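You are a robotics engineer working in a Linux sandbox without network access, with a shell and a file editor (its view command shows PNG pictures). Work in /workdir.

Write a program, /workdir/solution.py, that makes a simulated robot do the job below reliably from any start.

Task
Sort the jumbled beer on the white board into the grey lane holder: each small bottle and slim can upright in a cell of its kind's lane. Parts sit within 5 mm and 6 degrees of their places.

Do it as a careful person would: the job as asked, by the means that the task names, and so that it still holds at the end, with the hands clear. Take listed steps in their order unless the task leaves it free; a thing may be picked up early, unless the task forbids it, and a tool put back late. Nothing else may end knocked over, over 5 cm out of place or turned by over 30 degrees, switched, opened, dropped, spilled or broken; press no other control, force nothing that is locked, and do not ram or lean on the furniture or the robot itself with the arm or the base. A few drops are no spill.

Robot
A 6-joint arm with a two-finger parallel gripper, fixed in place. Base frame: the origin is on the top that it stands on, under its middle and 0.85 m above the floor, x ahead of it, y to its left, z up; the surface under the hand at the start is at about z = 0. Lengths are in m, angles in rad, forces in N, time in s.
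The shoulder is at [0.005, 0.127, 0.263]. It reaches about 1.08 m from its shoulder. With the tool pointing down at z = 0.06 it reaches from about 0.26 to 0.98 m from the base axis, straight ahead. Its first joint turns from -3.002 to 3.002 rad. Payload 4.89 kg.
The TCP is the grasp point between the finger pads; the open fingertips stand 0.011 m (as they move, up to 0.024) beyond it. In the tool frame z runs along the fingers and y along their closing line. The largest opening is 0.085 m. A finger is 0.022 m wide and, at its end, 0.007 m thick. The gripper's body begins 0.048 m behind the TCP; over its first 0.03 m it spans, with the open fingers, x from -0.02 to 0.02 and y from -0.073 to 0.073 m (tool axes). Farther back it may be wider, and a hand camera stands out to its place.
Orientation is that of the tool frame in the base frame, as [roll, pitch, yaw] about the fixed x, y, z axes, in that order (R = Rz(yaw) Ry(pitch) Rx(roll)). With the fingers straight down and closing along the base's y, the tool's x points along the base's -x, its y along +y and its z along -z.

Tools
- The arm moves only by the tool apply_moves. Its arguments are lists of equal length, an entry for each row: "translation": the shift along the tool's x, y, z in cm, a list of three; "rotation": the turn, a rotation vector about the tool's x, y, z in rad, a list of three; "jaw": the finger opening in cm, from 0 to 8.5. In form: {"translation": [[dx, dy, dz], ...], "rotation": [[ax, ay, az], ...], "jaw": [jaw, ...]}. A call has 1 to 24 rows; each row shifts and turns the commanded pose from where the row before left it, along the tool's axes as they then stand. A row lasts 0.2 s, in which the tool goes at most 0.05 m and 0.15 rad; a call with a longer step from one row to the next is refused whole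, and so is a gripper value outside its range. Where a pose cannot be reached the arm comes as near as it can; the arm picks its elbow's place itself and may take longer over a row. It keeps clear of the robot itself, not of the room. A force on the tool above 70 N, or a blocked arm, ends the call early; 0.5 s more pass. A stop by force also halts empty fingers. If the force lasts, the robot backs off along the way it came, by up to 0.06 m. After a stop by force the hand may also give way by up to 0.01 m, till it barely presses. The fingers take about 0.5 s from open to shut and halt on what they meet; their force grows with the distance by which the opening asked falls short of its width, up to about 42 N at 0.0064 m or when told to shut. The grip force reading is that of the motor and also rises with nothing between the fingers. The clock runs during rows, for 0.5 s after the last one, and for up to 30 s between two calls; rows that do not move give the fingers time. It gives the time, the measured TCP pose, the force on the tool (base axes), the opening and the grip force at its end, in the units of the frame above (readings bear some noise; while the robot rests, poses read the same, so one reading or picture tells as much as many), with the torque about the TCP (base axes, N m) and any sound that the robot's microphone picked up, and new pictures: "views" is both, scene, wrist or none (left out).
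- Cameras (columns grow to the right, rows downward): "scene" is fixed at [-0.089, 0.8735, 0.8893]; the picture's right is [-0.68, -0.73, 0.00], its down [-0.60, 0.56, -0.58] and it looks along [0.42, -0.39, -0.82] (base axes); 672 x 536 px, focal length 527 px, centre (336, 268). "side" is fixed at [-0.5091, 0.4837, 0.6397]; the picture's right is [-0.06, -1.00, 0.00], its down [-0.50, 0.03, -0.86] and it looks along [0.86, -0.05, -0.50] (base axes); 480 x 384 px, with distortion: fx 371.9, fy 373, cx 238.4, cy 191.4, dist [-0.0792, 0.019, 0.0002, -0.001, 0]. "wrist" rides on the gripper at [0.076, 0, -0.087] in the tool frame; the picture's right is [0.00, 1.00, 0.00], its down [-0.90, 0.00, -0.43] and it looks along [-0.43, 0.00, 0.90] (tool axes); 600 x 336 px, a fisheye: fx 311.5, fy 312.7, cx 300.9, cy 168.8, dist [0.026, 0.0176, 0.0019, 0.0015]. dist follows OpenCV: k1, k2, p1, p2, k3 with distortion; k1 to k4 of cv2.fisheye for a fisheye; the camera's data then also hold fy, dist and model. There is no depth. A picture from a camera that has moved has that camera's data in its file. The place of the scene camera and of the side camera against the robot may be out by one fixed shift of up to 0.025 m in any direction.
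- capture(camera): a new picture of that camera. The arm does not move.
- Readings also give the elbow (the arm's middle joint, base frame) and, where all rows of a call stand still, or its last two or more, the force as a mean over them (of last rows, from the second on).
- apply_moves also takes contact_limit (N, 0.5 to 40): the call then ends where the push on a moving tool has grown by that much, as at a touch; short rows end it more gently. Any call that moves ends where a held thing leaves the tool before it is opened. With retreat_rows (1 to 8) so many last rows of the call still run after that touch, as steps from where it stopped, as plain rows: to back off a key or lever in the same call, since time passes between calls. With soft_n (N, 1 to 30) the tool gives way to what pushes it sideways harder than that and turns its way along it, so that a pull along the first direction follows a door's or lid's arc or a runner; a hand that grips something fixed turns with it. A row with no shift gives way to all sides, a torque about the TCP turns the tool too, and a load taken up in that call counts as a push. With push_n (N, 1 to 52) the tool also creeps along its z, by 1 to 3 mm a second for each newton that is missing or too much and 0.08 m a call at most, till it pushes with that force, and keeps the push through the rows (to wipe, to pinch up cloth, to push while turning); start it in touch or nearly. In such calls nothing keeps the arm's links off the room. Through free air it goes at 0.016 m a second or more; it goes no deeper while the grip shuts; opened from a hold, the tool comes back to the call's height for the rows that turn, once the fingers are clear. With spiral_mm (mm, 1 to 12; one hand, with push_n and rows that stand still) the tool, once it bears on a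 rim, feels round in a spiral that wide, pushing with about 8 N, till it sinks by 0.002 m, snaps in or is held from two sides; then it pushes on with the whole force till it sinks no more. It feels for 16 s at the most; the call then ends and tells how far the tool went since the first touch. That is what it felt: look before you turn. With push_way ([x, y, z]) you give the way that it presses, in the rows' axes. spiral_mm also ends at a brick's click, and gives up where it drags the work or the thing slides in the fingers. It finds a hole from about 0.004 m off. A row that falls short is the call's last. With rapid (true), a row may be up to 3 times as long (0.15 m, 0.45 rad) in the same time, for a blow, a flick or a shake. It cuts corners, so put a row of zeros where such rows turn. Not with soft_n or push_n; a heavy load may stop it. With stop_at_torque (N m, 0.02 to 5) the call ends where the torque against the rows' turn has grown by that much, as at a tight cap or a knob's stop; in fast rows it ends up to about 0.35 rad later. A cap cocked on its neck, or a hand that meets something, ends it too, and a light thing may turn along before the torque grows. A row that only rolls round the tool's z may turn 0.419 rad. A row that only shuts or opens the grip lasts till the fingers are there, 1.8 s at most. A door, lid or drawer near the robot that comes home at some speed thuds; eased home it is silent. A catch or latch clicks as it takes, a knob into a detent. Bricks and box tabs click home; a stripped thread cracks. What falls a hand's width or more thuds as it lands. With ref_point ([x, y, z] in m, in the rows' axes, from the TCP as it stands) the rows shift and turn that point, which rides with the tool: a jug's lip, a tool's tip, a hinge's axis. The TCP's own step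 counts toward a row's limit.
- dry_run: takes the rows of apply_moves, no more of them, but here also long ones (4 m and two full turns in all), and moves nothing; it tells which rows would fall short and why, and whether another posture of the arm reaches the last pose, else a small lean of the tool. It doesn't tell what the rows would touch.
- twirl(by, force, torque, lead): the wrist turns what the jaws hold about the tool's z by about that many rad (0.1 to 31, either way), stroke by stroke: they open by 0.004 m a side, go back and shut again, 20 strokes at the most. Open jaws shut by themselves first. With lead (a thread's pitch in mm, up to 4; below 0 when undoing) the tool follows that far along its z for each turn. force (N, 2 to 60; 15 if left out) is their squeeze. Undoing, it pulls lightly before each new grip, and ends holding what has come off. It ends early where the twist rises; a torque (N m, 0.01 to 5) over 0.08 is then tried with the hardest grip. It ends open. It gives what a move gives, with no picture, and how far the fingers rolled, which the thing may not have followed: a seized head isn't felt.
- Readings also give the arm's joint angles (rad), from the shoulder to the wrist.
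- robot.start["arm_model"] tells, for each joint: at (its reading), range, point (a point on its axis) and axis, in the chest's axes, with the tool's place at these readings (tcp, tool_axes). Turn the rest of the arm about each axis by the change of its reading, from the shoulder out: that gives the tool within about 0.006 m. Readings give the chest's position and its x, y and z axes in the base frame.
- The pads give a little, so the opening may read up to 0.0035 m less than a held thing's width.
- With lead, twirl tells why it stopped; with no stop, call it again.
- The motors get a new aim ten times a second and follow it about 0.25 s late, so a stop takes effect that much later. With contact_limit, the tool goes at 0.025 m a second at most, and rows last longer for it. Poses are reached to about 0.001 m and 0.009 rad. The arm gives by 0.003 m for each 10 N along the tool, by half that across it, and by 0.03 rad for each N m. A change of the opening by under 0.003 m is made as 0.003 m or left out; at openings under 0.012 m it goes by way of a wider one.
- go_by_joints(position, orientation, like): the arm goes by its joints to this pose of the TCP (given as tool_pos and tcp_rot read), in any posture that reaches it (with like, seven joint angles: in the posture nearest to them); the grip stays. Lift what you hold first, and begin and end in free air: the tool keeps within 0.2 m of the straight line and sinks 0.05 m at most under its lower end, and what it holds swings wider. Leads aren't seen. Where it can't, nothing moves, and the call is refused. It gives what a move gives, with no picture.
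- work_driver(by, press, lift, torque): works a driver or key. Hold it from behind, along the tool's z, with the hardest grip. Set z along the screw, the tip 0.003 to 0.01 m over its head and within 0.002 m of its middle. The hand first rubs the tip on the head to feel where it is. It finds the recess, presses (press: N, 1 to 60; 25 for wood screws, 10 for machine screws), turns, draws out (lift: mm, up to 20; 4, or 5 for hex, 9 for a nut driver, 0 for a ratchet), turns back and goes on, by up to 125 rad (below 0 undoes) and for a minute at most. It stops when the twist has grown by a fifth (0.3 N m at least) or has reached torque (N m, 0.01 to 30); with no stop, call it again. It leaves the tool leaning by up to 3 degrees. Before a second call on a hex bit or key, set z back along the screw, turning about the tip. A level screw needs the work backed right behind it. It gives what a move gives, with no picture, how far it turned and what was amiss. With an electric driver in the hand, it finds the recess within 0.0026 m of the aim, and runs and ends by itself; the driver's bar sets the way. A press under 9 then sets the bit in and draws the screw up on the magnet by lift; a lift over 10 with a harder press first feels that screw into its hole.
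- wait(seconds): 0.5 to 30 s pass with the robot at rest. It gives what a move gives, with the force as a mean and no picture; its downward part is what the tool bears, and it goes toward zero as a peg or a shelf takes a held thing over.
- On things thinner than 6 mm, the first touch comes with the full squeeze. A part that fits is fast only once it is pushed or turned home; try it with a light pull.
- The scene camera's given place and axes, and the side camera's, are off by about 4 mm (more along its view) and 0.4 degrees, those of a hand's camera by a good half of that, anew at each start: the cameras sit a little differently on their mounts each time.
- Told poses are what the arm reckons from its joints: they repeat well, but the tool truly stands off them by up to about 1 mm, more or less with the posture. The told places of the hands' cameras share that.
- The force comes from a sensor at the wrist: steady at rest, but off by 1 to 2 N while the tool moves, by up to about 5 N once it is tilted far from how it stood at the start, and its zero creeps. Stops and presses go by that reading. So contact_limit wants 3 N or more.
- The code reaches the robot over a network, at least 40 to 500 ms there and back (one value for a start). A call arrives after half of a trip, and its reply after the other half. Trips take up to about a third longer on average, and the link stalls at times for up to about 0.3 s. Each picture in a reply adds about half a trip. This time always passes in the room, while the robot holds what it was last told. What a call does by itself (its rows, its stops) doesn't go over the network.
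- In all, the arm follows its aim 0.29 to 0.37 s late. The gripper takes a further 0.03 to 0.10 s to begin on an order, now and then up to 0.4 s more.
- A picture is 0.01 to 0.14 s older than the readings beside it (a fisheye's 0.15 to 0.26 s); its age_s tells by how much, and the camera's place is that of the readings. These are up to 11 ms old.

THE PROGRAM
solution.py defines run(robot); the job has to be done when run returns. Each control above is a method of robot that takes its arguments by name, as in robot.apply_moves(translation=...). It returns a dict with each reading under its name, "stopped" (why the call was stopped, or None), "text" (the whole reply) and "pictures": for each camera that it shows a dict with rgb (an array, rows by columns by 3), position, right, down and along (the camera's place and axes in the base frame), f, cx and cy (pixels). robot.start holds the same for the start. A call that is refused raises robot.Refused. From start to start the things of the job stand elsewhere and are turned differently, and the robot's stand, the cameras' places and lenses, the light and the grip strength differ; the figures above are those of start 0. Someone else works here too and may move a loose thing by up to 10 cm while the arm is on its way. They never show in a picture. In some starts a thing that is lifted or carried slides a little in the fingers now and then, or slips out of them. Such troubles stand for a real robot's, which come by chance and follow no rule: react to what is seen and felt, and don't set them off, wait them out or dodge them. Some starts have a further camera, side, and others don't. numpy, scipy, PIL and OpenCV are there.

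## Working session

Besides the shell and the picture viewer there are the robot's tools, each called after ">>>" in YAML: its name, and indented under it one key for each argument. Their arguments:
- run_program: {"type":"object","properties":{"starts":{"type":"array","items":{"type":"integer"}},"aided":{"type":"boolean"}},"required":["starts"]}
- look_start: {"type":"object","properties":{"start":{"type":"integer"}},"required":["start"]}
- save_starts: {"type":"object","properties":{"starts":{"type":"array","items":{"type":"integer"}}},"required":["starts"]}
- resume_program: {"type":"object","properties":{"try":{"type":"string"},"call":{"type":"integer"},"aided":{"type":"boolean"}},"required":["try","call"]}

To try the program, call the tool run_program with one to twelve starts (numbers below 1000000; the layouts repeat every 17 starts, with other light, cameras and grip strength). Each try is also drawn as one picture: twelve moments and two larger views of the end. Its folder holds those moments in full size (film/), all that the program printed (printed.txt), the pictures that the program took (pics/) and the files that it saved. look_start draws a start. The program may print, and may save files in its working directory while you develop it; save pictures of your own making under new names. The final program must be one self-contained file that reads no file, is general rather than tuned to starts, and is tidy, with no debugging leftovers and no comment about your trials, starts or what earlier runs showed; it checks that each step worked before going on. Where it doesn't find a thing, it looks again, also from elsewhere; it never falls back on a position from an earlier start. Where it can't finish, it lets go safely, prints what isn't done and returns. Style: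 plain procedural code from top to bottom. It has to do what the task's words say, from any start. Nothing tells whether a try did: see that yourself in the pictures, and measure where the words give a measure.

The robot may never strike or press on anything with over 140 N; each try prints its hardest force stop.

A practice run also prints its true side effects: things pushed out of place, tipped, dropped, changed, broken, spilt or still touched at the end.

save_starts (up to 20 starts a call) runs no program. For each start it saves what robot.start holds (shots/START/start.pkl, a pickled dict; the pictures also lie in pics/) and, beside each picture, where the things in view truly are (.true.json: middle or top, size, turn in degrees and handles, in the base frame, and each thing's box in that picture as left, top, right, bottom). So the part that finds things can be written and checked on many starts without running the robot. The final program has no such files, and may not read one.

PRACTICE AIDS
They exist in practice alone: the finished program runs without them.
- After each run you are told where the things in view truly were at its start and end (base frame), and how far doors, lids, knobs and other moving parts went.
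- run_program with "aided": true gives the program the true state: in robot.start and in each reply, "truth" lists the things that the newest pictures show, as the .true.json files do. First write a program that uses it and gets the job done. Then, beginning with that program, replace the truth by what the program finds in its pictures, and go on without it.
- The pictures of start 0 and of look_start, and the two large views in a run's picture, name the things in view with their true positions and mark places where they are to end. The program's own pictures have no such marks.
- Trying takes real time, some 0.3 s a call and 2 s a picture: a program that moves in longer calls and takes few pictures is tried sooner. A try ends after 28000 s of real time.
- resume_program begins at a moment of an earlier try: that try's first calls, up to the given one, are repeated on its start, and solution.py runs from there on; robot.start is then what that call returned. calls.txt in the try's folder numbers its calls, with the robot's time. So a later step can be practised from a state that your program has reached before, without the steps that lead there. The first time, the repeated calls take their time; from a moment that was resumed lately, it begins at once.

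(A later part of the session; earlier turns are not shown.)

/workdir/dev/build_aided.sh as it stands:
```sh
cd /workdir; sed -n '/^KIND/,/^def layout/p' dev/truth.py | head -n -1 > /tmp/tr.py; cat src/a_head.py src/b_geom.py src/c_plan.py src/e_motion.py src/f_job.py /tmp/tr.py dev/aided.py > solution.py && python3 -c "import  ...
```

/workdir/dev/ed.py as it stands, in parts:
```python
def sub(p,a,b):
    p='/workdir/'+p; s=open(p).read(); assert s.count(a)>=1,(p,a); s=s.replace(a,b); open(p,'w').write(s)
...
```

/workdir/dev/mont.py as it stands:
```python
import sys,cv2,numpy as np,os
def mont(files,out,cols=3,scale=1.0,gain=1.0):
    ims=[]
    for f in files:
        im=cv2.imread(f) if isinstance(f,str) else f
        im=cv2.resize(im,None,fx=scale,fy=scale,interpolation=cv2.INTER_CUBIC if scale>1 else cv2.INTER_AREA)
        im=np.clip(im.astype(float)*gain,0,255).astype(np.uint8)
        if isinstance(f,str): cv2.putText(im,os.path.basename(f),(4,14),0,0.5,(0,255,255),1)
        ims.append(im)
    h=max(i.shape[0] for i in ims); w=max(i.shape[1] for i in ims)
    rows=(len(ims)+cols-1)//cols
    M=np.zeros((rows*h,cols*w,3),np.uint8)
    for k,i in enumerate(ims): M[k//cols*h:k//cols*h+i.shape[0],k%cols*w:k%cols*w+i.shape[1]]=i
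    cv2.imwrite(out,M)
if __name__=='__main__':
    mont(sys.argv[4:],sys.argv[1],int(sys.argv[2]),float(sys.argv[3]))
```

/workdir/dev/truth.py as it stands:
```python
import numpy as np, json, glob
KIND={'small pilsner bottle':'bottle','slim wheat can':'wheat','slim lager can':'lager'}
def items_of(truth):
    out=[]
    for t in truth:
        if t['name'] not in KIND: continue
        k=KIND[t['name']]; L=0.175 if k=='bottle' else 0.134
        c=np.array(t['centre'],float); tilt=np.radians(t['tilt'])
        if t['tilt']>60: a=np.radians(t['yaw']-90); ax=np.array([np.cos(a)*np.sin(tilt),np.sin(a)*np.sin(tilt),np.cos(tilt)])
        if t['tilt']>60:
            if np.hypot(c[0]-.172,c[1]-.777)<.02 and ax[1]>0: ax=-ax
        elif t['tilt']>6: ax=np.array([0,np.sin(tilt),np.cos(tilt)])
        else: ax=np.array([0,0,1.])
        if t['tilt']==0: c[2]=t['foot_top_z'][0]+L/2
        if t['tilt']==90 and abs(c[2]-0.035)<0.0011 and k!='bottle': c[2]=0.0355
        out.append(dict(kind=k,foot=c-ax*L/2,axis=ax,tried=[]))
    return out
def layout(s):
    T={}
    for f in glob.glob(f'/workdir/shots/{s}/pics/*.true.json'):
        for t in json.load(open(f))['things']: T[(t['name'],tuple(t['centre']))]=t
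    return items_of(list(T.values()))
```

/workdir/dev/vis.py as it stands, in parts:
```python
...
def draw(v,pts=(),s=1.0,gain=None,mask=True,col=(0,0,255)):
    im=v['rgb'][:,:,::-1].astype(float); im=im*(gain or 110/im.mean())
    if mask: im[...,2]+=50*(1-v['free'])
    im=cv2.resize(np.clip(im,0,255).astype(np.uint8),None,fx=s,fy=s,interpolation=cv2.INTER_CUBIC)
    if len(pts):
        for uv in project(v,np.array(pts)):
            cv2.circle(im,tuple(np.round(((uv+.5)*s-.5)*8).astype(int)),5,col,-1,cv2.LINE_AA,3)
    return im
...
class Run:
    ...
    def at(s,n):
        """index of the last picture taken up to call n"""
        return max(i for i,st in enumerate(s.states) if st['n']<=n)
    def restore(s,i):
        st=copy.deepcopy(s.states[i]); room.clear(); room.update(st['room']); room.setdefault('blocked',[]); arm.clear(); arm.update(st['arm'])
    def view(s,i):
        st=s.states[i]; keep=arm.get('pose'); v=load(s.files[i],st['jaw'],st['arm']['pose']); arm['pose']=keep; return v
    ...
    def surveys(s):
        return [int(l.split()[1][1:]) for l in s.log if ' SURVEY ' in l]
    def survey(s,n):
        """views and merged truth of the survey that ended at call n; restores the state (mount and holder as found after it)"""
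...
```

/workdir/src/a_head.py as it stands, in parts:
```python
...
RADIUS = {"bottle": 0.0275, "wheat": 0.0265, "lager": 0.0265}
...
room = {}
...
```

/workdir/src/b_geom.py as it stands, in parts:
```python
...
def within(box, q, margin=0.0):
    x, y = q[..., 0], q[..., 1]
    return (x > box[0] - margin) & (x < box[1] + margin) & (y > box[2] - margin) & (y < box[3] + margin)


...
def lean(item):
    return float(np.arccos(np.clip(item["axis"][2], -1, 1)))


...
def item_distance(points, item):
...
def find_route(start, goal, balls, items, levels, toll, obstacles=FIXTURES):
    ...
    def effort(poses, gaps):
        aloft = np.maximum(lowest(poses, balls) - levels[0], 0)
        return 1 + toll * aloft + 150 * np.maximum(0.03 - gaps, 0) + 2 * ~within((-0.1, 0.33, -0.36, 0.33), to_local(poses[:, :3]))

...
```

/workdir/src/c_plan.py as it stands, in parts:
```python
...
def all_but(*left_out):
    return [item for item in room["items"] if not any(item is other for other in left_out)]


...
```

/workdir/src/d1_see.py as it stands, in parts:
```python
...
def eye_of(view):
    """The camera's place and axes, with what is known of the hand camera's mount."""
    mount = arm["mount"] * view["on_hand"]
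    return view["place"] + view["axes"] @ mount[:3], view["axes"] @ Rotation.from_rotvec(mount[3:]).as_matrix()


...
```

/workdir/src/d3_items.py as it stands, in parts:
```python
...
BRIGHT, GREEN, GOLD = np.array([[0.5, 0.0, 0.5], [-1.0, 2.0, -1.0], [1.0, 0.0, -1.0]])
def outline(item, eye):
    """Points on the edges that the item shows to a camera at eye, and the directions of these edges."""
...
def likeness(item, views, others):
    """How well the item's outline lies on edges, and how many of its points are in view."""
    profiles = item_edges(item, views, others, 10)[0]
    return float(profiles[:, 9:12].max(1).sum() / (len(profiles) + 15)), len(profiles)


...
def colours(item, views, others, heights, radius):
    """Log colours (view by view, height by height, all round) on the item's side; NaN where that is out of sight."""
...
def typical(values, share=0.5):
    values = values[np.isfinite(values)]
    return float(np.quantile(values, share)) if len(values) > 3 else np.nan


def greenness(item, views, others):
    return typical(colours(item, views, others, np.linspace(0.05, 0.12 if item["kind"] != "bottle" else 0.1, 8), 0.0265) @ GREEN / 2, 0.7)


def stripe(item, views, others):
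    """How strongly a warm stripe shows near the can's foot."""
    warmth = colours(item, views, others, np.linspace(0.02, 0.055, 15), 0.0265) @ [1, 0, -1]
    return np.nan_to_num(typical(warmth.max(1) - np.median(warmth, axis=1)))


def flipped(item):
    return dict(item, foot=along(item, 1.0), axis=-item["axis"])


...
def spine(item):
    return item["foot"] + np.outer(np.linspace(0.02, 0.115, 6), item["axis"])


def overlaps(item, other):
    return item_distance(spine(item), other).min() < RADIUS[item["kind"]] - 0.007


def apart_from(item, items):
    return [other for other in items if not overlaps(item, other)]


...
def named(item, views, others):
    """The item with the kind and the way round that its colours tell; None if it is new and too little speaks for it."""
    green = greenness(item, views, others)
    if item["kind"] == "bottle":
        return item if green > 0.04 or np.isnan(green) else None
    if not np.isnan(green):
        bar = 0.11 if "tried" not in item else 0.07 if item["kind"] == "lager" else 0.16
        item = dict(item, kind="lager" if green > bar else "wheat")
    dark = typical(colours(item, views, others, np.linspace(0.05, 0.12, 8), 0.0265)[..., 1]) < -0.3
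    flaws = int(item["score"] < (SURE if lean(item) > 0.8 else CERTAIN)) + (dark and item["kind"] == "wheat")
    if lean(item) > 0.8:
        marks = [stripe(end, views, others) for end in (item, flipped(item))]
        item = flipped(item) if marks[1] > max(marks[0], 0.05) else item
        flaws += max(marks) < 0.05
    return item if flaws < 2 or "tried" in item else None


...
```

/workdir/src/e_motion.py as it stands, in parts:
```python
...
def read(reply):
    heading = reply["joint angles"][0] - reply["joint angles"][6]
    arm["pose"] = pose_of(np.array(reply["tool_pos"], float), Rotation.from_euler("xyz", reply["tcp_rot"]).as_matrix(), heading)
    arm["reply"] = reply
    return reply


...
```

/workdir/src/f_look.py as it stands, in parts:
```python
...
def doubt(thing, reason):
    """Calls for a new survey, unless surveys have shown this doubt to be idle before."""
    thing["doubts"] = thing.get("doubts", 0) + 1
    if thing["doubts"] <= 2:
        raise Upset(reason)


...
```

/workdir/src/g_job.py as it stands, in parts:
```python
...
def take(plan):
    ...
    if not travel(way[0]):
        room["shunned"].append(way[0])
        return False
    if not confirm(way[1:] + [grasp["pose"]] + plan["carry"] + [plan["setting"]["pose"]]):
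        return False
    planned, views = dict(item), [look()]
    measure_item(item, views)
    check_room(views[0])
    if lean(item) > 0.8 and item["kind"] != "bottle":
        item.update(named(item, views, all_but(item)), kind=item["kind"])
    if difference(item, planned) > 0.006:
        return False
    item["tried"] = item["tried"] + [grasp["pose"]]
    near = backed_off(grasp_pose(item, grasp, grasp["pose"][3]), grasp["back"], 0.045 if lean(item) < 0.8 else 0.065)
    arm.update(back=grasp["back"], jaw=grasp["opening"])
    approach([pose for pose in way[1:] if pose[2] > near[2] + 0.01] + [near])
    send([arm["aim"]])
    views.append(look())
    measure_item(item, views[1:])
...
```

```bash
cd /workdir && cat dev/resurvey.py dev/vis.py dev/build.sh dev/wrap.py dev/brief.sh dev/final.py dev/ed.py dev/inject.py; ls runs
```

```text
exec(open('/workdir/dev/vis.py').read())
# usage: resurvey.py [fresh] run[:k,k] ...
fresh='fresh' in sys.argv
for a in sys.argv[1:]:
    if a=='fresh': continue
    name,*ks=a.split(':'); R=Run(name); S=R.surveys()
    for k in (map(int,ks[0].split(',')) if ks else range(len(S))):
        V,T=R.survey(S[k]); t=time.time(); known=[] if fresh else room['items']
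        F=find_items(V[:10],known,(-0.2,0.38,-0.44,0.44),1)
        if len(F)<16: F=find_items(V,F+known,(-0.44,0.38,-0.44,0.44),2); print('  (deep)',end='')
        print(name,k,S[k],len(V),'known',len(known),f'{time.time()-t:.0f}s',versus(F,T),flush=True)
import sys,time,json,glob,pickle,os
sys.path.insert(0,'/workdir/dev')
from truth import items_of,layout,KIND
from mont import mont
for p in sorted(glob.glob('/workdir/src/[a-d]*.py')): exec(compile(open(p).read(),p,'exec'))
np.set_printoptions(precision=4,suppress=True,linewidth=200)
NOM=np.array([0.2615,0.4752,0])
def reset():
    room.clear(); arm.clear(); room.update(base=(np.zeros(3),np.eye(3)),rack=(NOM.copy(),np.eye(3)),holder=(NOM.copy(),np.eye(3)),shunned=[],blocked=[],items=[]); arm.update(mount=np.zeros(6))
reset()
def pic(path):
    c=json.load(open(path.replace('.png','.json'))); c['rgb']=cv2.imread(path)[:,:,::-1].copy(); return c
_C={}
def cam_in_tool(folder):
    if folder not in _C:
        c=json.load(open(folder+'/000_wrist.json'))
        if os.path.exists(folder+'/../start.json'): st=json.load(open(folder+'/../start.json'))
        else:
            n=re.findall(r'(\d+)/pics',folder)[-1]; st=pickle.load(open(f'/workdir/shots/{n}/start.pkl','rb'))
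        T=Rotation.from_euler('xyz',st['tcp_rot']).as_matrix()
        _C[folder]=(T.T@(np.array(c['position'])-st['tool_pos']),T.T@np.column_stack([c['right'],c['down'],c['along']]))
    return _C[folder]
def load(path,jaw=0.085,pose=None):
    c=pic(path)
    if 'wrist' in os.path.basename(path):
        if pose is None:
            p,C=cam_in_tool(os.path.dirname(path))
            R=np.column_stack([c['right'],c['down'],c['along']])@C.T
            u,_,v=np.linalg.svd(R); R=u@v
            pose=pose_of(np.array(c['position'])-R@p,R)
        arm['pose']=pose
        v=view_of(c,jaw); v['pose']=pose
    else: v=view_of(c)
    v['rgb']=c['rgb']; v['name']=path; return v
def ortho(v,z,box,res):
    g=to_base(grid(box,res)+z*UP)
    im=sample(v['rgb'][:,:,::-1].copy(),project(v,g)).astype(float)
    return im
def draw(v,pts=(),s=1.0,gain=None,mask=True,col=(0,0,255)):
    im=v['rgb'][:,:,::-1].astype(float); im=im*(gain or 110/im.mean())
    if mask: im[...,2]+=50*(1-v['free'])
    im=cv2.resize(np.clip(im,0,255).astype(np.uint8),None,fx=s,fy=s,interpolation=cv2.INTER_CUBIC)
    if len(pts):
        for uv in project(v,np.array(pts)):
            cv2.circle(im,tuple(np.round(((uv+.5)*s-.5)*8).astype(int)),5,col,-1,cv2.LINE_AA,3)
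    return im
def run_shots(run):
    """(path, pose, jaw, truth, grip force, call number) for each wrist capture of a recorded run."""
    rec=pickle.load(open(f'/workdir/runs/{run}/rec.pkl','rb')); fs=sorted(glob.glob(f'/workdir/runs/{run}/pics/*wrist.png'))[1:]
    out=[]; last=None
    for r in rec:
        if 'tool_pos' in r['reply'] and r['name']!='dry_run': last=r['reply']
        if (r['name']=='capture' and r['kw']['camera']=='wrist') or r['kw'].get('views')=='wrist':
            pose=pose_of(np.array(last['tool_pos'],float),Rotation.from_euler('xyz',last['tcp_rot']).as_matrix(),last['joint angles'][0]-last['joint angles'][6])
            out.append(dict(path=fs[len(out)],pose=pose,jaw=last['gripper_width'],truth=r['reply'].get('truth') or last.get('truth'),force=last['finger_force'],n=r['n']))
    assert len(out)==len(fs),(len(out),len(fs))
    return out
def vload(s): return load(s['path'],s['jaw'],s['pose'])
def survey_data(n):
    reset(); M=pickle.load(open('/workdir/dev/mounts.pkl','rb'))[n]; arm['mount'],room['holder']=M; room['rack']=M[1]
    return [load(f) for f in sorted(glob.glob(f'/workdir/runs/007_start{n}/pics/*wrist.png'))[1:]],layout(n)
def same(a,b):
    return (a['kind']=='bottle')==(b['kind']=='bottle') and abs(a['axis']@b['axis'])>.9 and np.linalg.norm(along(a,.5)-along(b,.5))<.02
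def compare(F,T,off=0):
    out=[]; used=set(); E=[]
    for t in T:
        d=[np.linalg.norm(along(f,.5)-off-along(t,.5)) for f in F]; i=int(np.argmin(d)) if F else 0
        if not F or d[i]>.025: out.append(f"MISSED {t['kind']} {along(t,.5)} lean {lean(t):.2f}"); continue
        f=F[i]; used.add(i); a=np.degrees(np.arccos(np.clip(f['axis']@t['axis'],-1,1))); E.append((d[i]*1e3,f.get('score',0)))
        if f['kind']!=t['kind'] or a>3 or d[i]>.0035: out.append(f"OFF {t['kind']}->{f['kind']} {along(t,.5)} lean {lean(t):.2f}->{lean(f):.2f} d {d[i]*1e3:.1f} ang {a:.0f} sc {f.get('score',0):.3f}")
    out+=[f"PHANTOM {f['kind']} {along(f,.5)} lean {lean(f):.2f} sc {f.get('score',0):.3f}" for i,f in enumerate(F) if i not in used]
    E=np.array(E or [[0,0]])
    return f"n {len(F)} err med {np.median(E[:,0]):.1f} max {E[:,0].max():.1f} minscore {E[:,1].min():.3f}"+''.join('\n    '+o for o in out)
import copy
class Run:
    def __init__(s,name):
        s.name=name; d=f'/workdir/runs/{name}'; s.states=pickle.load(open(d+'/states.pkl','rb')); s.rec={r['n']:r for r in pickle.load(open(d+'/rec.pkl','rb'))}
        s.files=[f for f in sorted(glob.glob(d+'/pics/*.png'),key=lambda f:int(os.path.basename(f).split('_')[0])) if not os.path.basename(f).startswith('000_')]
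        assert len(s.files)==len(s.states),(len(s.files),len(s.states))
        s.log=open(d+'/log.txt').read().splitlines()
    def at(s,n):
        """index of the last picture taken up to call n"""
        return max(i for i,st in enumerate(s.states) if st['n']<=n)
    def restore(s,i):
        st=copy.deepcopy(s.states[i]); room.clear(); room.update(st['room']); room.setdefault('blocked',[]); arm.clear(); arm.update(st['arm'])
    def view(s,i):
        st=s.states[i]; keep=arm.get('pose'); v=load(s.files[i],st['jaw'],st['arm']['pose']); arm['pose']=keep; return v
    def truth(s,i):
        return [t for t in s.rec[s.states[i]['n']]['reply'].get('truth') or [] if t['name'] in KIND]
    def surveys(s):
        return [int(l.split()[1][1:]) for l in s.log if ' SURVEY ' in l]
    def survey(s,n):
        """views and merged truth of the survey that ended at call n; restores the state (mount and holder as found after it)"""
        j=s.at(n); i=j
        while i>0 and not np.allclose(s.states[i]['arm']['pose'],[.3315,.475,.35,0,0,.35],atol=.02): i-=1
        s.restore(i)
        for it in room['items']: it.setdefault('tried',[]); it.setdefault('rough',1)
        if j+1<len(s.states) and not arm['mount'].any():
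            nx=copy.deepcopy(s.states[j+1]); arm['mount']=nx['arm']['mount']; room['holder']=nx['room']['holder']; room['rack']=nx['room']['rack']
        T={}
        for k in range(i,j+1):
            for t in s.truth(k): T[(t['name'],tuple(np.round(t['centre'],2)))]=t
        T=list({(t['name'],tuple(t['centre'])):t for t in T.values()}.values())
        return [s.view(k) for k in range(i,j+1)],T
def versus(F,T):
    out=[]; used=set(); E=[]
    for t in T:
        d=[np.linalg.norm(along(f,.5)-t['centre']) for f in F]; i=int(np.argmin(d)) if F else 0
        if not F or d[i]>.025: out.append(f"MISSED {t['name']} {t['centre']} tilt {t['tilt']}"); continue
        f=F[i]; used.add(i); E.append((d[i]*1e3,f.get('score',0)))
        if f['kind']!=KIND[t['name']] or abs(np.degrees(lean(f))-t['tilt'])>3 or d[i]>.0035: out.append(f"OFF {t['name']}->{f['kind']} {t['centre']} tilt {t['tilt']}->{np.degrees(lean(f)):.0f} d {(along(f,.5)-t['centre'])*1e3} sc {f.get('score',0):.3f}")
    out+=[f"PHANTOM {f['kind']} {along(f,.5)} lean {lean(f):.2f} sc {f.get('score',0):.3f}" for i,f in enumerate(F) if i not in used]
    E=np.array(E or [[0,0]])
    return f"n {len(F)}/{len(T)} err med {np.median(E[:,0]):.1f} max {E[:,0].max():.1f} minscore {E[:,1].min():.3f}"+''.join('\n    '+o for o in out)
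cd /workdir
python3 - "$1" <<'P'
import glob,sys
s='\n\n\n'.join(open(p).read().strip('\n') for p in sorted(glob.glob('src/*.py')))+'\n'
if sys.argv[1] in('dev','drop'): s+="KIND={'small pilsner bottle':'bottle','slim wheat can':'wheat','slim lager can':'lager'}\n"+open('dev/wrap.py').read()
if sys.argv[1]=='drop': s+=open('dev/inject.py').read()
open('solution.py','w').write(s)
P
cd /tmp && python3 -c "import sys; sys.path.insert(0,'/workdir'); import solution"; wc -l /workdir/solution.py; date


import pickle, time
LOG=open('log.txt','w')
def log(*a): print(round(arm['reply']['time_s'],1),'#%d'%arm['robot'].n,*a,file=LOG,flush=True)
np.set_printoptions(precision=4,suppress=True,linewidth=200)
REC=[]; STATES=[]
class Proxy:
    def __init__(s,r): s.r=r; s.Refused=r.Refused; s.start=r.start; s.n=0; s.pics=0
    def __getattr__(s,name):
        def call(**kw):
            r=getattr(s.r,name)(**kw); s.n+=1
            if r.get('truth'): arm['truth']=r['truth']
            if name=='capture':
                s.pics+=1
                import copy
                STATES.append(copy.deepcopy(dict(n=s.n,pic=s.pics,room=room,arm={k:v for k,v in arm.items() if k not in('robot','reply')},jaw=arm['reply']['gripper_width'])))
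            REC.append(dict(n=s.n,name=name,kw=kw,jaw=arm.get('jaw'),reply={k:v for k,v in r.items() if k!='pictures'}))
            if r.get('stopped') and 'as much as was asked' not in r['stopped']: log('  STOP',r['stopped'][:150])
            if name=='dry_run' and 'every row' not in r['text']: log('  DRY',r['text'][:300])
            if r.get('heard'): log('  HEARD',r['heard'])
            return r
        return call
def _true(it):
    T=[t for t in arm.get('truth') or [] if t['name'] in KIND]
    if not T: return ''
    t=min(T,key=lambda t:np.linalg.norm(t['centre']-along(it,.5)))
    return 'err %s tilt %d/%d %s'%(np.round((along(it,.5)-t['centre'])*1e3,1),round(np.degrees(lean(it))),t['tilt'],'' if KIND[t['name']]==it['kind'] else 'WRONGKIND')
def _wrap(name,after=None,before=None):
    f=globals()[name]
    def g(*a,**k):
        b=before(*a,**k) if before else None; t=time.process_time()
        try: r=f(*a,**k)
        except Upset as e:
            if not getattr(e,'told',0): e.told=1; log('UPSET in',name,e,arm['pose'],arm['reply']['gripper_width'])
            raise
        if after: after(r,b,time.process_time()-t,*a)
        return r
    globals()[name]=g
def _survey(r,b,t,*a):
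    log('SURVEY',len(room['items']),'sorted',sum(map(is_sorted,room['items'])),'holder',room['holder'][0][:2],round(room['holder'][1][1,0],4),'mount',(arm['mount']*1e3).round(1),'cpu',round(t))
    for it in room['items']:
        if not any(difference(it,o)<.003 for o in b): log('     new',it['kind'],along(it,.5),it['axis'].round(2),'sc %.3f'%it['score'],_true(it))
    for o in b:
        if not any(difference(it,o)<.003 for it in room['items']): log('     gone',o['kind'],along(o,.5),o['axis'].round(2))
_wrap('survey',_survey,lambda:[dict(i) for i in room['items']])
_wrap('plan_next',lambda p,b,t:p and log('PLAN',p['item']['kind'],along(p['item'],.5),'lean %.2f'%lean(p['item']),'g',p['grasp']['pose'][3:].round(2),'->',p['setting']['foot'][:2],p['setting']['pose'][3:].round(2),'cost %.1f'%p['cost'],'LAY'*p['lay'],'ASIDE'*bool(p.get('aside')),'cpu',round(t)))
_wrap('plan_anew',lambda p,b,t,*a:log('  ANEW',p and (p['setting']['foot'][:2],p['setting']['pose'][3:].round(2),round(p['cost'],1))))
_wrap('measure_item',lambda r,b,t,it,v:log('  item',len(v),'moved %.1f'%(difference(it,b)*1e3),'like %.3f %d'%likeness(it,v,all_but(it)),_true(it)),lambda it,v:dict(it))
_wrap('measure_load',lambda r,b,t,*a:log('  load',np.round((arm['load']['foot']-b['foot'])*1e3,1) if r else 'same','w',arm['reply']['gripper_width'],_true(placed(arm['load'],arm['pose']))),lambda *a:dict(arm['load']))
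_wrap('feel_to',lambda r,b,t,g,s,f:(not r or s<.004) and log('  feel',r,'left %.1f'%((arm['pose'][2]-g[2])*1e3-14*(s<.004)),arm['reply']['ft_force'],arm['reply']['torque']))
_wrap('travel',lambda r,b,t,g:r or log('  NO TRAVEL',arm['aim'],g))
_wrap('spot_holder',lambda r,b,t,v:log('spot %.2f'%r[0],r[1],round(r[2][1,0],3)))
_wrap('take',lambda r,b,t,p:log('  took bias',np.round((arm['seen']['foot']-arm['load']['foot'])*1e3,1),_true(placed(arm['load'],arm['pose']))) if r else log('  take: replan'))
for _n in 'check_room carry set_down let_go put_away recover move_item'.split(): _wrap(_n)
_run=run
def run(robot):
    arm['truth']=robot.start.get('truth')
    try: _run(Proxy(robot))
    finally:
        pickle.dump(REC,open('rec.pkl','wb')); pickle.dump(STATES,open('states.pkl','wb'))
for d in "$@"; do echo "== $d"; grep -E "INJECT|UPSET|SURVEY|NO TRAVEL|DRY|replan|ANEW|gone|STOP|HEARD|ASIDE|LAY| load \[" /workdir/runs/$d/log.txt | sed -e 's/holder \[.*cpu/cpu/' -e 's/; the commanded pose is now the measured one//' | cut -c1-150; echo -n "left: "; grep " feel " /workdir/runs/$d/log.txt | awk '{printf "%s ", $6}'; echo; done
import pickle,sys,glob,numpy as np
CELL={'small pilsner bottle':[(x,y) for x in (.1975,.2615) for y in (.5776,.6408)],'slim wheat can':[(x,y) for x in (.1975,.2615,.3255) for y in (.4436,.5068)],'slim lager can':[(x,y) for x in (.1975,.2615,.3255) for y in (.3096,.3728)]}
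for d in sorted(sum([glob.glob('/workdir/runs/'+a+'*') for a in sys.argv[1:]],[])):
    try: rec=pickle.load(open(d+'/rec.pkl','rb'))
    except FileNotFoundError: continue
    T={}
    for r in [r for r in rec if r['name']=='capture'][-10:]:
        for t in r['reply'].get('truth') or []: T[(t['name'],tuple(np.round(t['centre'],3)))]=t
    T=list(T.values()); off=[min(np.hypot(t['centre'][0]-x,t['centre'][1]-y) for x,y in CELL[t['name']]) for t in T]
    print(d.split('/')[-1],len(T),'max off %.1f'%(1e3*max(off,default=0)),'tilts',[(t['name'],t['centre'],t['tilt']) for t in T if t['tilt']>1])
def sub(p,a,b):
    p='/workdir/'+p; s=open(p).read(); assert s.count(a)>=1,(p,a); s=s.replace(a,b); open(p,'w').write(s)
def between(p,a,b,new):
    p='/workdir/'+p; s=open(p).read(); i=s.index(a); j=s.index(b,i) if b else len(s); open(p,'w').write(s[:i]+new+s[j:])


# practice only: lets go of the load now and then to exercise the recovery
_carry=carry
def carry(plan):
    if 'rng' not in globals(): globals()['rng']=np.random.default_rng(int(arm['robot'].start['pictures']['wrist']['rgb'].astype(int).sum())); globals()['DROPS']=[0]
    to_cell=within(HOLDER,to_local(plan['setting']['foot'],'holder'))
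    if DROPS[0]<4 and rng.random()<(0.2 if to_cell else 0.12):
        DROPS[0]+=1
        follow([plan["carry"][0]+(arm["aim"]-plan["grasp"]["pose"])*[1,1,0,1,1,1]],0.01); arm['back']=UP
        poses=[]
        for c in plan['carry'][1:]: poses+=eased(poses[-1] if poses else arm['aim'],c,0.025)+[c]
        if len(poses)>4:
            k=int(rng.integers(int(len(poses)*0.4),len(poses)-1)); j=max(k-6,0)
            if j: send(poses[:j])
            rows=rows_for(np.array(poses[j:k+3]),0.0)
            rows['jaw']=[0.0]*(k-j)+[100*(arm['held']+0.006)]*(len(rows['jaw'])-(k-j))
            read(arm['robot'].apply_moves(**rows)); arm['aim']=arm['pose'].copy(); set_jaw(0.0)
            log('INJECT drop',arm['pose'],arm['reply']['gripper_width'])
            raise Upset('practice drop')
    return _carry(plan)
002_start1
003_start14
004_start14
005_start14
006_start14
007_start0
007_start1
007_start10
007_start11
007_start2
007_start3
007_start4
007_start5
007_start6
007_start7
007_start8
007_start9
008_start0
009_start10
009_start3
009_start5
009_start7
010_start0
010_start10
010_start3
010_start7
011_start10
011_start18
011_start19
011_start21
011_start25
011_start29
012_start30
012_start31
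012_start32
012_start33
012_start39
012_start40
012_start43
012_start46
013_start51
013_start52
013_start53
013_start55
013_start58
013_start59
```

```bash
cd /workdir && cat > /tmp/e1.py <<'P'
exec(open('/workdir/dev/ed.py').read())
sub('src/d3_items.py','''    return item_distance(spine(item), other).min() < RADIUS[item["kind"]] - 0.007
''','''    return any(item_distance(spine(a), b).min() < RADIUS[a["kind"]] - 0.007 for a, b in ((item, other), (other, item)))
''')
P
python3 /tmp/e1.py; grep -n "SURVEY\|INJECT" runs/013_start51/log.txt | cut -c1-60; (OMP_NUM_THREADS=1 python3 dev/resurvey.py 013_start51 > /tmp/a.txt 2>&1 &  OMP_NUM_THREADS=1 python3 dev/resurvey.py 013_start55:3 012_start40:3,4 011_start21:-1 > /tmp/b.txt 2>&1; wait); cat /tmp/a.txt /tmp/b.txt
```

```text
3:53.6 #33 SURVEY 16 sorted 0 holder [0.2607 0.4758] -0.0013
33:158.8 #72 INJECT drop [ 0.2283  0.5377  0.181  -0.0016  0
35:197.4 #103 SURVEY 16 sorted 0 holder [0.2607 0.4758] -0.0
65:368.2 #173 INJECT drop [ 0.4401  0.4722  0.1343  2.0402 -
67:414.2 #205 SURVEY 16 sorted 1 holder [0.2607 0.4758] -0.0
124:632.7 #329 SURVEY 16 sorted 2 holder [0.2607 0.4758] -0.
167:856.7 #431 INJECT drop [ 0.2667  0.5889  0.2293 -0.0036 
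169:893.1 #461 SURVEY 16 sorted 4 holder [0.2607 0.4758] -0.
180:981.7 #505 SURVEY 16 sorted 4 holder [0.2607 0.4758] -0.
190:1060.5 #547 SURVEY 16 sorted 6 holder [0.2607 0.4758] -0
311:1685.5 #857 SURVEY 16 sorted 16 holder [0.2607 0.4758] -
013_start51 0 33 10 known 0 16s n 16/16 err med 1.1 max 2.2 minscore 0.152
013_start51 1 103 10 known 15 17s n 16/16 err med 1.1 max 1.9 minscore 0.148
013_start51 2 205 10 known 15 17s n 16/16 err med 1.0 max 1.9 minscore 0.148
013_start51 3 329 10 known 16 16s n 16/16 err med 0.9 max 2.0 minscore 0.146
    OFF slim lager can->lager [0.434, 0.682, 0.076] tilt 180->0 d [0.3584 1.8351 0.    ] sc 0.151
013_start51 4 461 10 known 15 20s n 16/16 err med 0.9 max 2.0 minscore 0.106
    OFF slim lager can->lager [0.434, 0.682, 0.076] tilt 180->0 d [0.3652 1.9648 0.    ] sc 0.147
013_start51 5 505 10 known 16 16s n 16/16 err med 0.9 max 1.8 minscore 0.147
    OFF slim lager can->lager [0.434, 0.682, 0.076] tilt 180->0 d [0.1841 1.8127 0.    ] sc 0.151
013_start51 6 547 10 known 15 15s n 16/16 err med 0.9 max 1.9 minscore 0.148
    OFF slim lager can->lager [0.434, 0.682, 0.076] tilt 180->0 d [0.067  1.8866 0.    ] sc 0.151
013_start51 7 857 10 known 16 16s n 16/16 err med 0.8 max 2.3 minscore 0.160
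    OFF slim lager can->lager [0.261, 0.311, 0.08] tilt 180->0 d [-0.5718 -2.2333  0.    ] sc 0.165
  (deep)013_start55 3 327 18 known 15 126s n 15/16 err med 0.6 max 1.7 minscore 0.160
    MISSED small pilsner bottle [0.603, 0.389, 0.028] tilt 90
  (deep)012_start40 3 619 18 known 15 63s n 16/16 err med 1.9 max 3.6 minscore 0.154
    OFF slim wheat can->wheat [0.316, 0.508, 0.054] tilt 79->80 d [ 2.0333 -1.8827  2.3198] sc 0.180
012_start40 4 734 10 known 15 16s n 16/16 err med 2.2 max 3.8 minscore 0.131
    OFF slim wheat can->wheat [0.417, 0.34, 0.047] tilt 78->79 d [ 2.2364 -1.9319  2.4235] sc 0.149
    OFF slim wheat can->wheat [0.316, 0.508, 0.054] tilt 79->80 d [ 1.6898 -2.2817  2.3198] sc 0.209
011_start21 -1 578 10 known 16 14s n 16/16 err med 1.1 max 1.6 minscore 0.149
```

```bash
cd /workdir && grep -n "def overlaps" -A2 src/d3_items.py && grep -H "PLAN bottle" runs/01[0-3]_*/log.txt | awk '{for(i=1;i<=NF;i++) if($i=="lean" && $(i+1)>0.8) print}' | cut -c1-170
```

```text
169:def overlaps(item, other):
170-    return any(item_distance(spine(a), b).min() < RADIUS[a["kind"]] - 0.007 for a, b in ((item, other), (other, item)))
171-
runs/013_start51/log.txt:471.2 #225 PLAN bottle [0.4726 0.6613 0.036 ] lean 1.57 g [-1.48  0.2  -0.5 ] -> [0.4394 0.6695] [-1.31 -0.    1.07] cost 2.6   cpu 1
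runs/013_start59/log.txt:1275.0 #659 PLAN bottle [0.4627 0.5988 0.05  ] lean 1.41 g [ 3.15  0.   -0.34] -> [0.4396 0.5959] [ 2.1  -0.    1.07] cost 1.2   cpu 0
```

```bash
cd /workdir && grep -n "SURVEY\|new bottle\|PLAN bottle" runs/013_start59/log.txt | cut -c1-150 | tail -14; cat > /tmp/g.py <<'P'
exec(open('/workdir/dev/vis.py').read())
def gold(it,V,O): return typical(colours(it,V,O,np.linspace(.163,.172,4),.014)@GOLD)
for name,n in (('013_start59',659),('013_start51',225)):
    R=Run(name); i=R.at(n)+1
    for k in (i,i+1):
        R.restore(k); v=R.view(k)
        for it in room['items']:
            if it['kind']=='bottle' and lean(it)>.8:
                O=[o for o in room['items'] if o is not it]
                c=dict(it,kind='lager')
                print(name,k,'gold',gold(it,[v],O),'stripe',stripe(c,[v],O),stripe(flipped(c),[v],O),'like',likeness(it,[v],O),likeness(it,[v],[]))
                cv2.imwrite(f'/tmp/{name}_{k-i}.png',draw(v,outline(it,eye_of(v)[0])[0],1.3))
    S=[s for s in R.surveys() if s<=n][-1]; R.restore(i); items=room['items']; V,T=R.survey(S)
    for it in items:
        if it['kind']=='bottle':
            O=[o for o in items if o is not it]; c=dict(it,kind='lager')
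            print('   survey',S,'lean %.2f'%lean(it),'gold %.2f'%gold(it,V,O),'gold unocc %.2f'%gold(it,V,apart_from(it,O)),'stripe %.2f %.2f'%(stripe(c,V,O),stripe(flipped(c),V,O)))
cv2.imwrite('/tmp/m.png',np.vstack([np.hstack([cv2.imread(f'/tmp/{n}_{k}.png') for k in (0,1)]) for n in ('013_start59','013_start51')]))
P
python3 /tmp/g.py
```

```text
12:54.2 #33      new bottle [0.3544 0.7434 0.0965] [0. 0. 1.] sc 0.184 err [ 0.4  2.4 -0.5] tilt 0/0 
16:54.2 #33      new bottle [0.3462 0.1279 0.0965] [0. 0. 1.] sc 0.172 err [ 0.2  0.9 -0.5] tilt 0/0 
76:343.9 #167 PLAN bottle [0.4365 0.2082 0.0965] lean 0.00 g [-0.79  0.   -0.  ] -> [0.1971 0.5791] [-0.78  0.   -0.  ] cost 0.0   cpu 1
102:462.2 #229 PLAN bottle [0.4393 0.8222 0.0965] lean 0.00 g [ 1.05  0.   -0.2 ] -> [0.1971 0.6423] [ 1.57  0.   -0.2 ] cost 0.9   cpu 7
111:507.3 #250 PLAN bottle [0.3544 0.7434 0.0965] lean 0.00 g [ 0.  0. -0.] -> [0.2611 0.5792] [ 0.  0. -0.] cost 0.0   cpu 4
144:707.0 #358 SURVEY 16 sorted 8 holder [0.2612 0.4768] 0.001 mount [-0.2  0.3 -1.1 -1.5  1.6 -2.6] cpu 18
188:961.5 #487 SURVEY 16 sorted 9 holder [0.2612 0.4768] 0.001 mount [-0.2  0.3 -1.1 -1.5  1.6 -2.6] cpu 14
223:1155.2 #593 SURVEY 16 sorted 11 holder [0.2612 0.4768] 0.001 mount [-0.2  0.3 -1.1 -1.5  1.6 -2.6] cpu 17
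234:1207.4 #613 PLAN bottle [0.346  0.1277 0.0965] lean 0.00 g [-0.79  0.   -0.  ] -> [0.2611 0.6424] [-0.78  0.   -0.  ] cost 0.2   cpu 1
241:1275.0 #659 SURVEY 16 sorted 12 holder [0.2612 0.4768] 0.001 mount [-0.2  0.3 -1.1 -1.5  1.6 -2.6] cpu 16
242:1275.0 #659      new bottle [0.4627 0.5988 0.05  ] [0.99 0.   0.16] sc 0.205 err [-2.3  0.8  2. ] tilt 81/82 
243:1275.0 #659 PLAN bottle [0.4627 0.5988 0.05  ] lean 1.41 g [ 3.15  0.   -0.34] -> [0.4396 0.5959] [ 2.1  -0.    1.07] cost 1.2   cpu 0
251:1332.6 #679 PLAN bottle [0.4396 0.597  0.0965] lean 0.00 g [1.05 0.   0.  ] -> [0.2611 0.6424] [ 0.79  0.   -0.  ] cost 0.2   cpu 0
287:1511.0 #790 SURVEY 16 sorted 16 holder [0.2612 0.4768] 0.001 mount [-0.2  0.3 -1.1 -1.5  1.6 -2.6] cpu 14
013_start59 183 gold nan stripe 0.22449350357055664 0.0 like (0.10066013379269335, 68) (0.10066013379269335, 68)
013_start59 184 gold nan stripe 0.0 0.1495070457458496 like (0.14032504238774268, 74) (0.14032504238774268, 74)
   survey 659 lean 1.41 gold 0.06 gold unocc 0.06 stripe 0.26 0.08
   survey 659 lean 0.00 gold 0.21 gold unocc 0.21 stripe 0.23 0.13
   survey 659 lean 0.00 gold 0.16 gold unocc 0.16 stripe 0.00 0.10
   survey 659 lean 0.00 gold 0.15 gold unocc 0.15 stripe 0.05 0.12
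013_start51 59 gold nan stripe 0.06540346145629883 0.0 like (0.164020478958264, 49) (0.164020478958264, 49)
013_start51 60 gold nan stripe 0.0329132080078125 0.821629524230957 like (0.16494454590828864, 76) (0.16494454590828864, 76)
   survey 205 lean 0.00 gold 0.19 gold unocc 0.19 stripe 0.11 0.05
   survey 205 lean 0.00 gold 0.14 gold unocc 0.14 stripe 0.15 0.08
   survey 205 lean 0.00 gold 0.15 gold unocc 0.15 stripe 0.11 0.00
   survey 205 lean 0.00 gold 0.14 gold unocc 0.14 stripe 0.14 0.10
   survey 205 lean 1.57 gold 0.01 gold unocc 0.01 stripe 0.04 0.75
```

```bash
cd /workdir && cat > /tmp/e2.py <<'P'
exec(open('/workdir/dev/ed.py').read())
sub('src/d3_items.py','''    green = greenness(item, views, others)
    if item["kind"] == "bottle":
        return item if green > 0.04 or np.isnan(green) else None
''','''    green, can = greenness(item, views, others), dict(item, kind="lager")
    marks = [stripe(end, views, others) for end in (can, flipped(can))] if lean(item) > 0.8 else [0.0]
    if item["kind"] == "bottle":
        return None if green <= 0.04 or max(marks) > 0.45 else item
''')
sub('src/d3_items.py','''        marks = [stripe(end, views, others) for end in (item, flipped(item))]
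''','')
sub('src/g_job.py','''    if lean(item) > 0.8 and item["kind"] != "bottle":
        item.update(named(item, views, all_but(item)), kind=item["kind"])
''','''    if lean(item) > 0.8:
        checked = named(item, views, all_but(item))
        if not checked:
            doubt(item, f"this does not look like a {item['kind']}")
        item.update(checked or item, kind=item["kind"])
''')
sub('src/b_geom.py','~within((-0.1, 0.33, -0.36, 0.33), to_local','~within((-0.1, 0.22, -0.36, 0.33), to_local')
P
python3 /tmp/e2.py; sed -n '/^def named/,/^def best_of/p' src/d3_items.py; (OMP_NUM_THREADS=1 python3 dev/resurvey.py 013_start51:2 013_start59:-2 010_start10:0 012_start40:4 > /tmp/a.txt 2>&1 &  OMP_NUM_THREADS=1 timeout 500 python3 dev/plansim.py q 13 14 16 > /tmp/b.txt 2>&1; wait); cat /tmp/a.txt /tmp/b.txt
```

```text
def named(item, views, others):
    """The item with the kind and the way round that its colours tell; None if it is new and too little speaks for it."""
    green, can = greenness(item, views, others), dict(item, kind="lager")
    marks = [stripe(end, views, others) for end in (can, flipped(can))] if lean(item) > 0.8 else [0.0]
    if item["kind"] == "bottle":
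        return None if green <= 0.04 or max(marks) > 0.45 else item
    if not np.isnan(green):
        bar = 0.11 if "tried" not in item else 0.07 if item["kind"] == "lager" else 0.16
        item = dict(item, kind="lager" if green > bar else "wheat")
    dark = typical(colours(item, views, others, np.linspace(0.05, 0.12, 8), 0.0265)[..., 1]) < -0.3
    flaws = int(item["score"] < (SURE if lean(item) > 0.8 else CERTAIN)) + (dark and item["kind"] == "wheat")
    if lean(item) > 0.8:
        item = flipped(item) if marks[1] > max(marks[0], 0.05) else item
        flaws += max(marks) < 0.05
    return item if flaws < 2 or "tried" in item else None


def best_of(candidates):
013_start51 2 205 10 known 15 14s n 16/16 err med 1.0 max 1.9 minscore 0.148
013_start59 -2 659 10 known 15 14s n 16/16 err med 1.5 max 3.1 minscore 0.167
010_start10 0 33 10 known 0 14s n 16/16 err med 1.2 max 2.5 minscore 0.134
012_start40 4 734 10 known 15 16s n 16/16 err med 2.2 max 3.8 minscore 0.131
    OFF slim wheat can->wheat [0.417, 0.34, 0.047] tilt 78->79 d [ 2.2364 -1.9319  2.4235] sc 0.149
    OFF slim wheat can->wheat [0.316, 0.508, 0.054] tilt 79->80 d [ 1.6898 -2.2817  2.3198] sc 0.209
13 16 items 22 moves left [] worst 3.3 high [0.09, 0.09] gmin 5.4 notravel 0 42 s
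14 16 items 22 moves left [] worst 3.4 high [0.09, 0.09, 0.09] gmin 5.4 notravel 0 44 s
16 16 items 22 moves left [] worst 3.4 high [0.09, 0.09, 0.09] gmin 5.4 notravel 0 42 s
```

```bash
cd /workdir && cp -r src bak/src_014 && bash dev/build.sh final && python3 - <<'P'
import ast,re,builtins
s=open('/workdir/solution.py').read(); t=ast.parse(s)
defs=set()
for n in t.body:
    if isinstance(n,(ast.FunctionDef,ast.ClassDef)): defs.add(n.name)
    elif isinstance(n,ast.Assign):
        for x in ast.walk(n.targets[0]):
            if isinstance(x,ast.Name): defs.add(x.id)
    elif isinstance(n,(ast.Import,ast.ImportFrom)):
        for a in n.names: defs.add(a.asname or a.name)
loads=[x.id for x in ast.walk(t) if isinstance(x,ast.Name) and isinstance(x.ctx,ast.Load)]
print('unused globals',[d for d in defs if d not in loads])
for f in [n for n in t.body if isinstance(n,ast.FunctionDef)]:
    st={x.id for x in ast.walk(f) if isinstance(x,ast.Name) and isinstance(x.ctx,ast.Store)}|{a.arg for x in ast.walk(f) if isinstance(x,ast.arguments) for a in x.args+([x.vararg] if x.vararg else [])+([x.kwarg] if x.kwarg else [])}|{x.name for x in ast.walk(f) if isinstance(x,(ast.FunctionDef,ast.ExceptHandler)) and x.name and x is not f}
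    ld={x.id for x in ast.walk(f) if isinstance(x,ast.Name) and isinstance(x.ctx,ast.Load)}
    u=[x for x in st-ld if x!='_']; und=[x for x in ld-st-defs if not hasattr(builtins,x)]
    if u or und: print(f.name,'unused',u,'undefined',und)
print('suspect',re.findall(r'.*(?:truth|open\(|pickle|trial|practice|start \d|INJECT|log\.txt).*',s))
print('longest',max(map(len,s.splitlines())))
print([l for l in s.splitlines() if '#' in l and not l.startswith('# ---')])
P
```

```text
1506 /workdir/solution.py
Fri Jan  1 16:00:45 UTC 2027
unused globals ['run', 'least_squares']
suspect []
longest 146
['# The things to be sorted.', '# The holder and the rack, measured from the middle of the holder (x to the back, y to the left).', '# Obstacles: the frame that they stand in and boxes (from and to in x, y and z).', '    [*HOLDER, -0.10, 0.022],                         # dividers', '    [-0.1215, -0.091, -0.204, 0.204, -0.10, 0.046],  # label rail', '    [0.092, 0.1035, -0.204, 0.204, -0.10, 0.034],    # back wall', "    [0.036, 0.1035, 0.06, 0.204, -0.10, 0.034],      # stop of the bottles' lane", '    [0.2435, 0.2565, -0.391, 0.386, -0.10, 0.03],    # batten', '    [0.3735, 1.00, -1.20, 1.00, -0.10, 1.50],        # back wall', '    [0.345, 1.00, -1.20, 1.00, 0.39, 0.60],          # beam on the back wall', '    [-0.04, 0.40, 0.416, 0.448, 0.134, 0.158],       # cross bar', '    [-0.1265, -0.04, 0.409, 0.50, -0.10, 1.50],      # upright', '    [-0.28, -0.1265, 0.385, 0.60, -0.10, 0.60],      # goods that hang on it', '    [0.04, 0.40, -1.20, -0.436, -0.10, 0.31],        # stock beside the board', '# What is known so far about the room, the arm and the hand camera.', "# Rings that show as edges (radius, height, how far the surface there faces up) and the side's profile (radius, height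).", '# Where the hand looks from: its place from the middle of the holder, its heading and its pitch.']
```

```bash
cd /workdir && sed -i '/from scipy.optimize import least_squares/d' src/a_head.py && bash dev/build.sh final && cp solution.py bak/final_014.py && md5sum solution.py
```

```text
1505 /workdir/solution.py
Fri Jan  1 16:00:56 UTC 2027
603e0ddff47b5d80b8a409fb893f4f2f  solution.py
```

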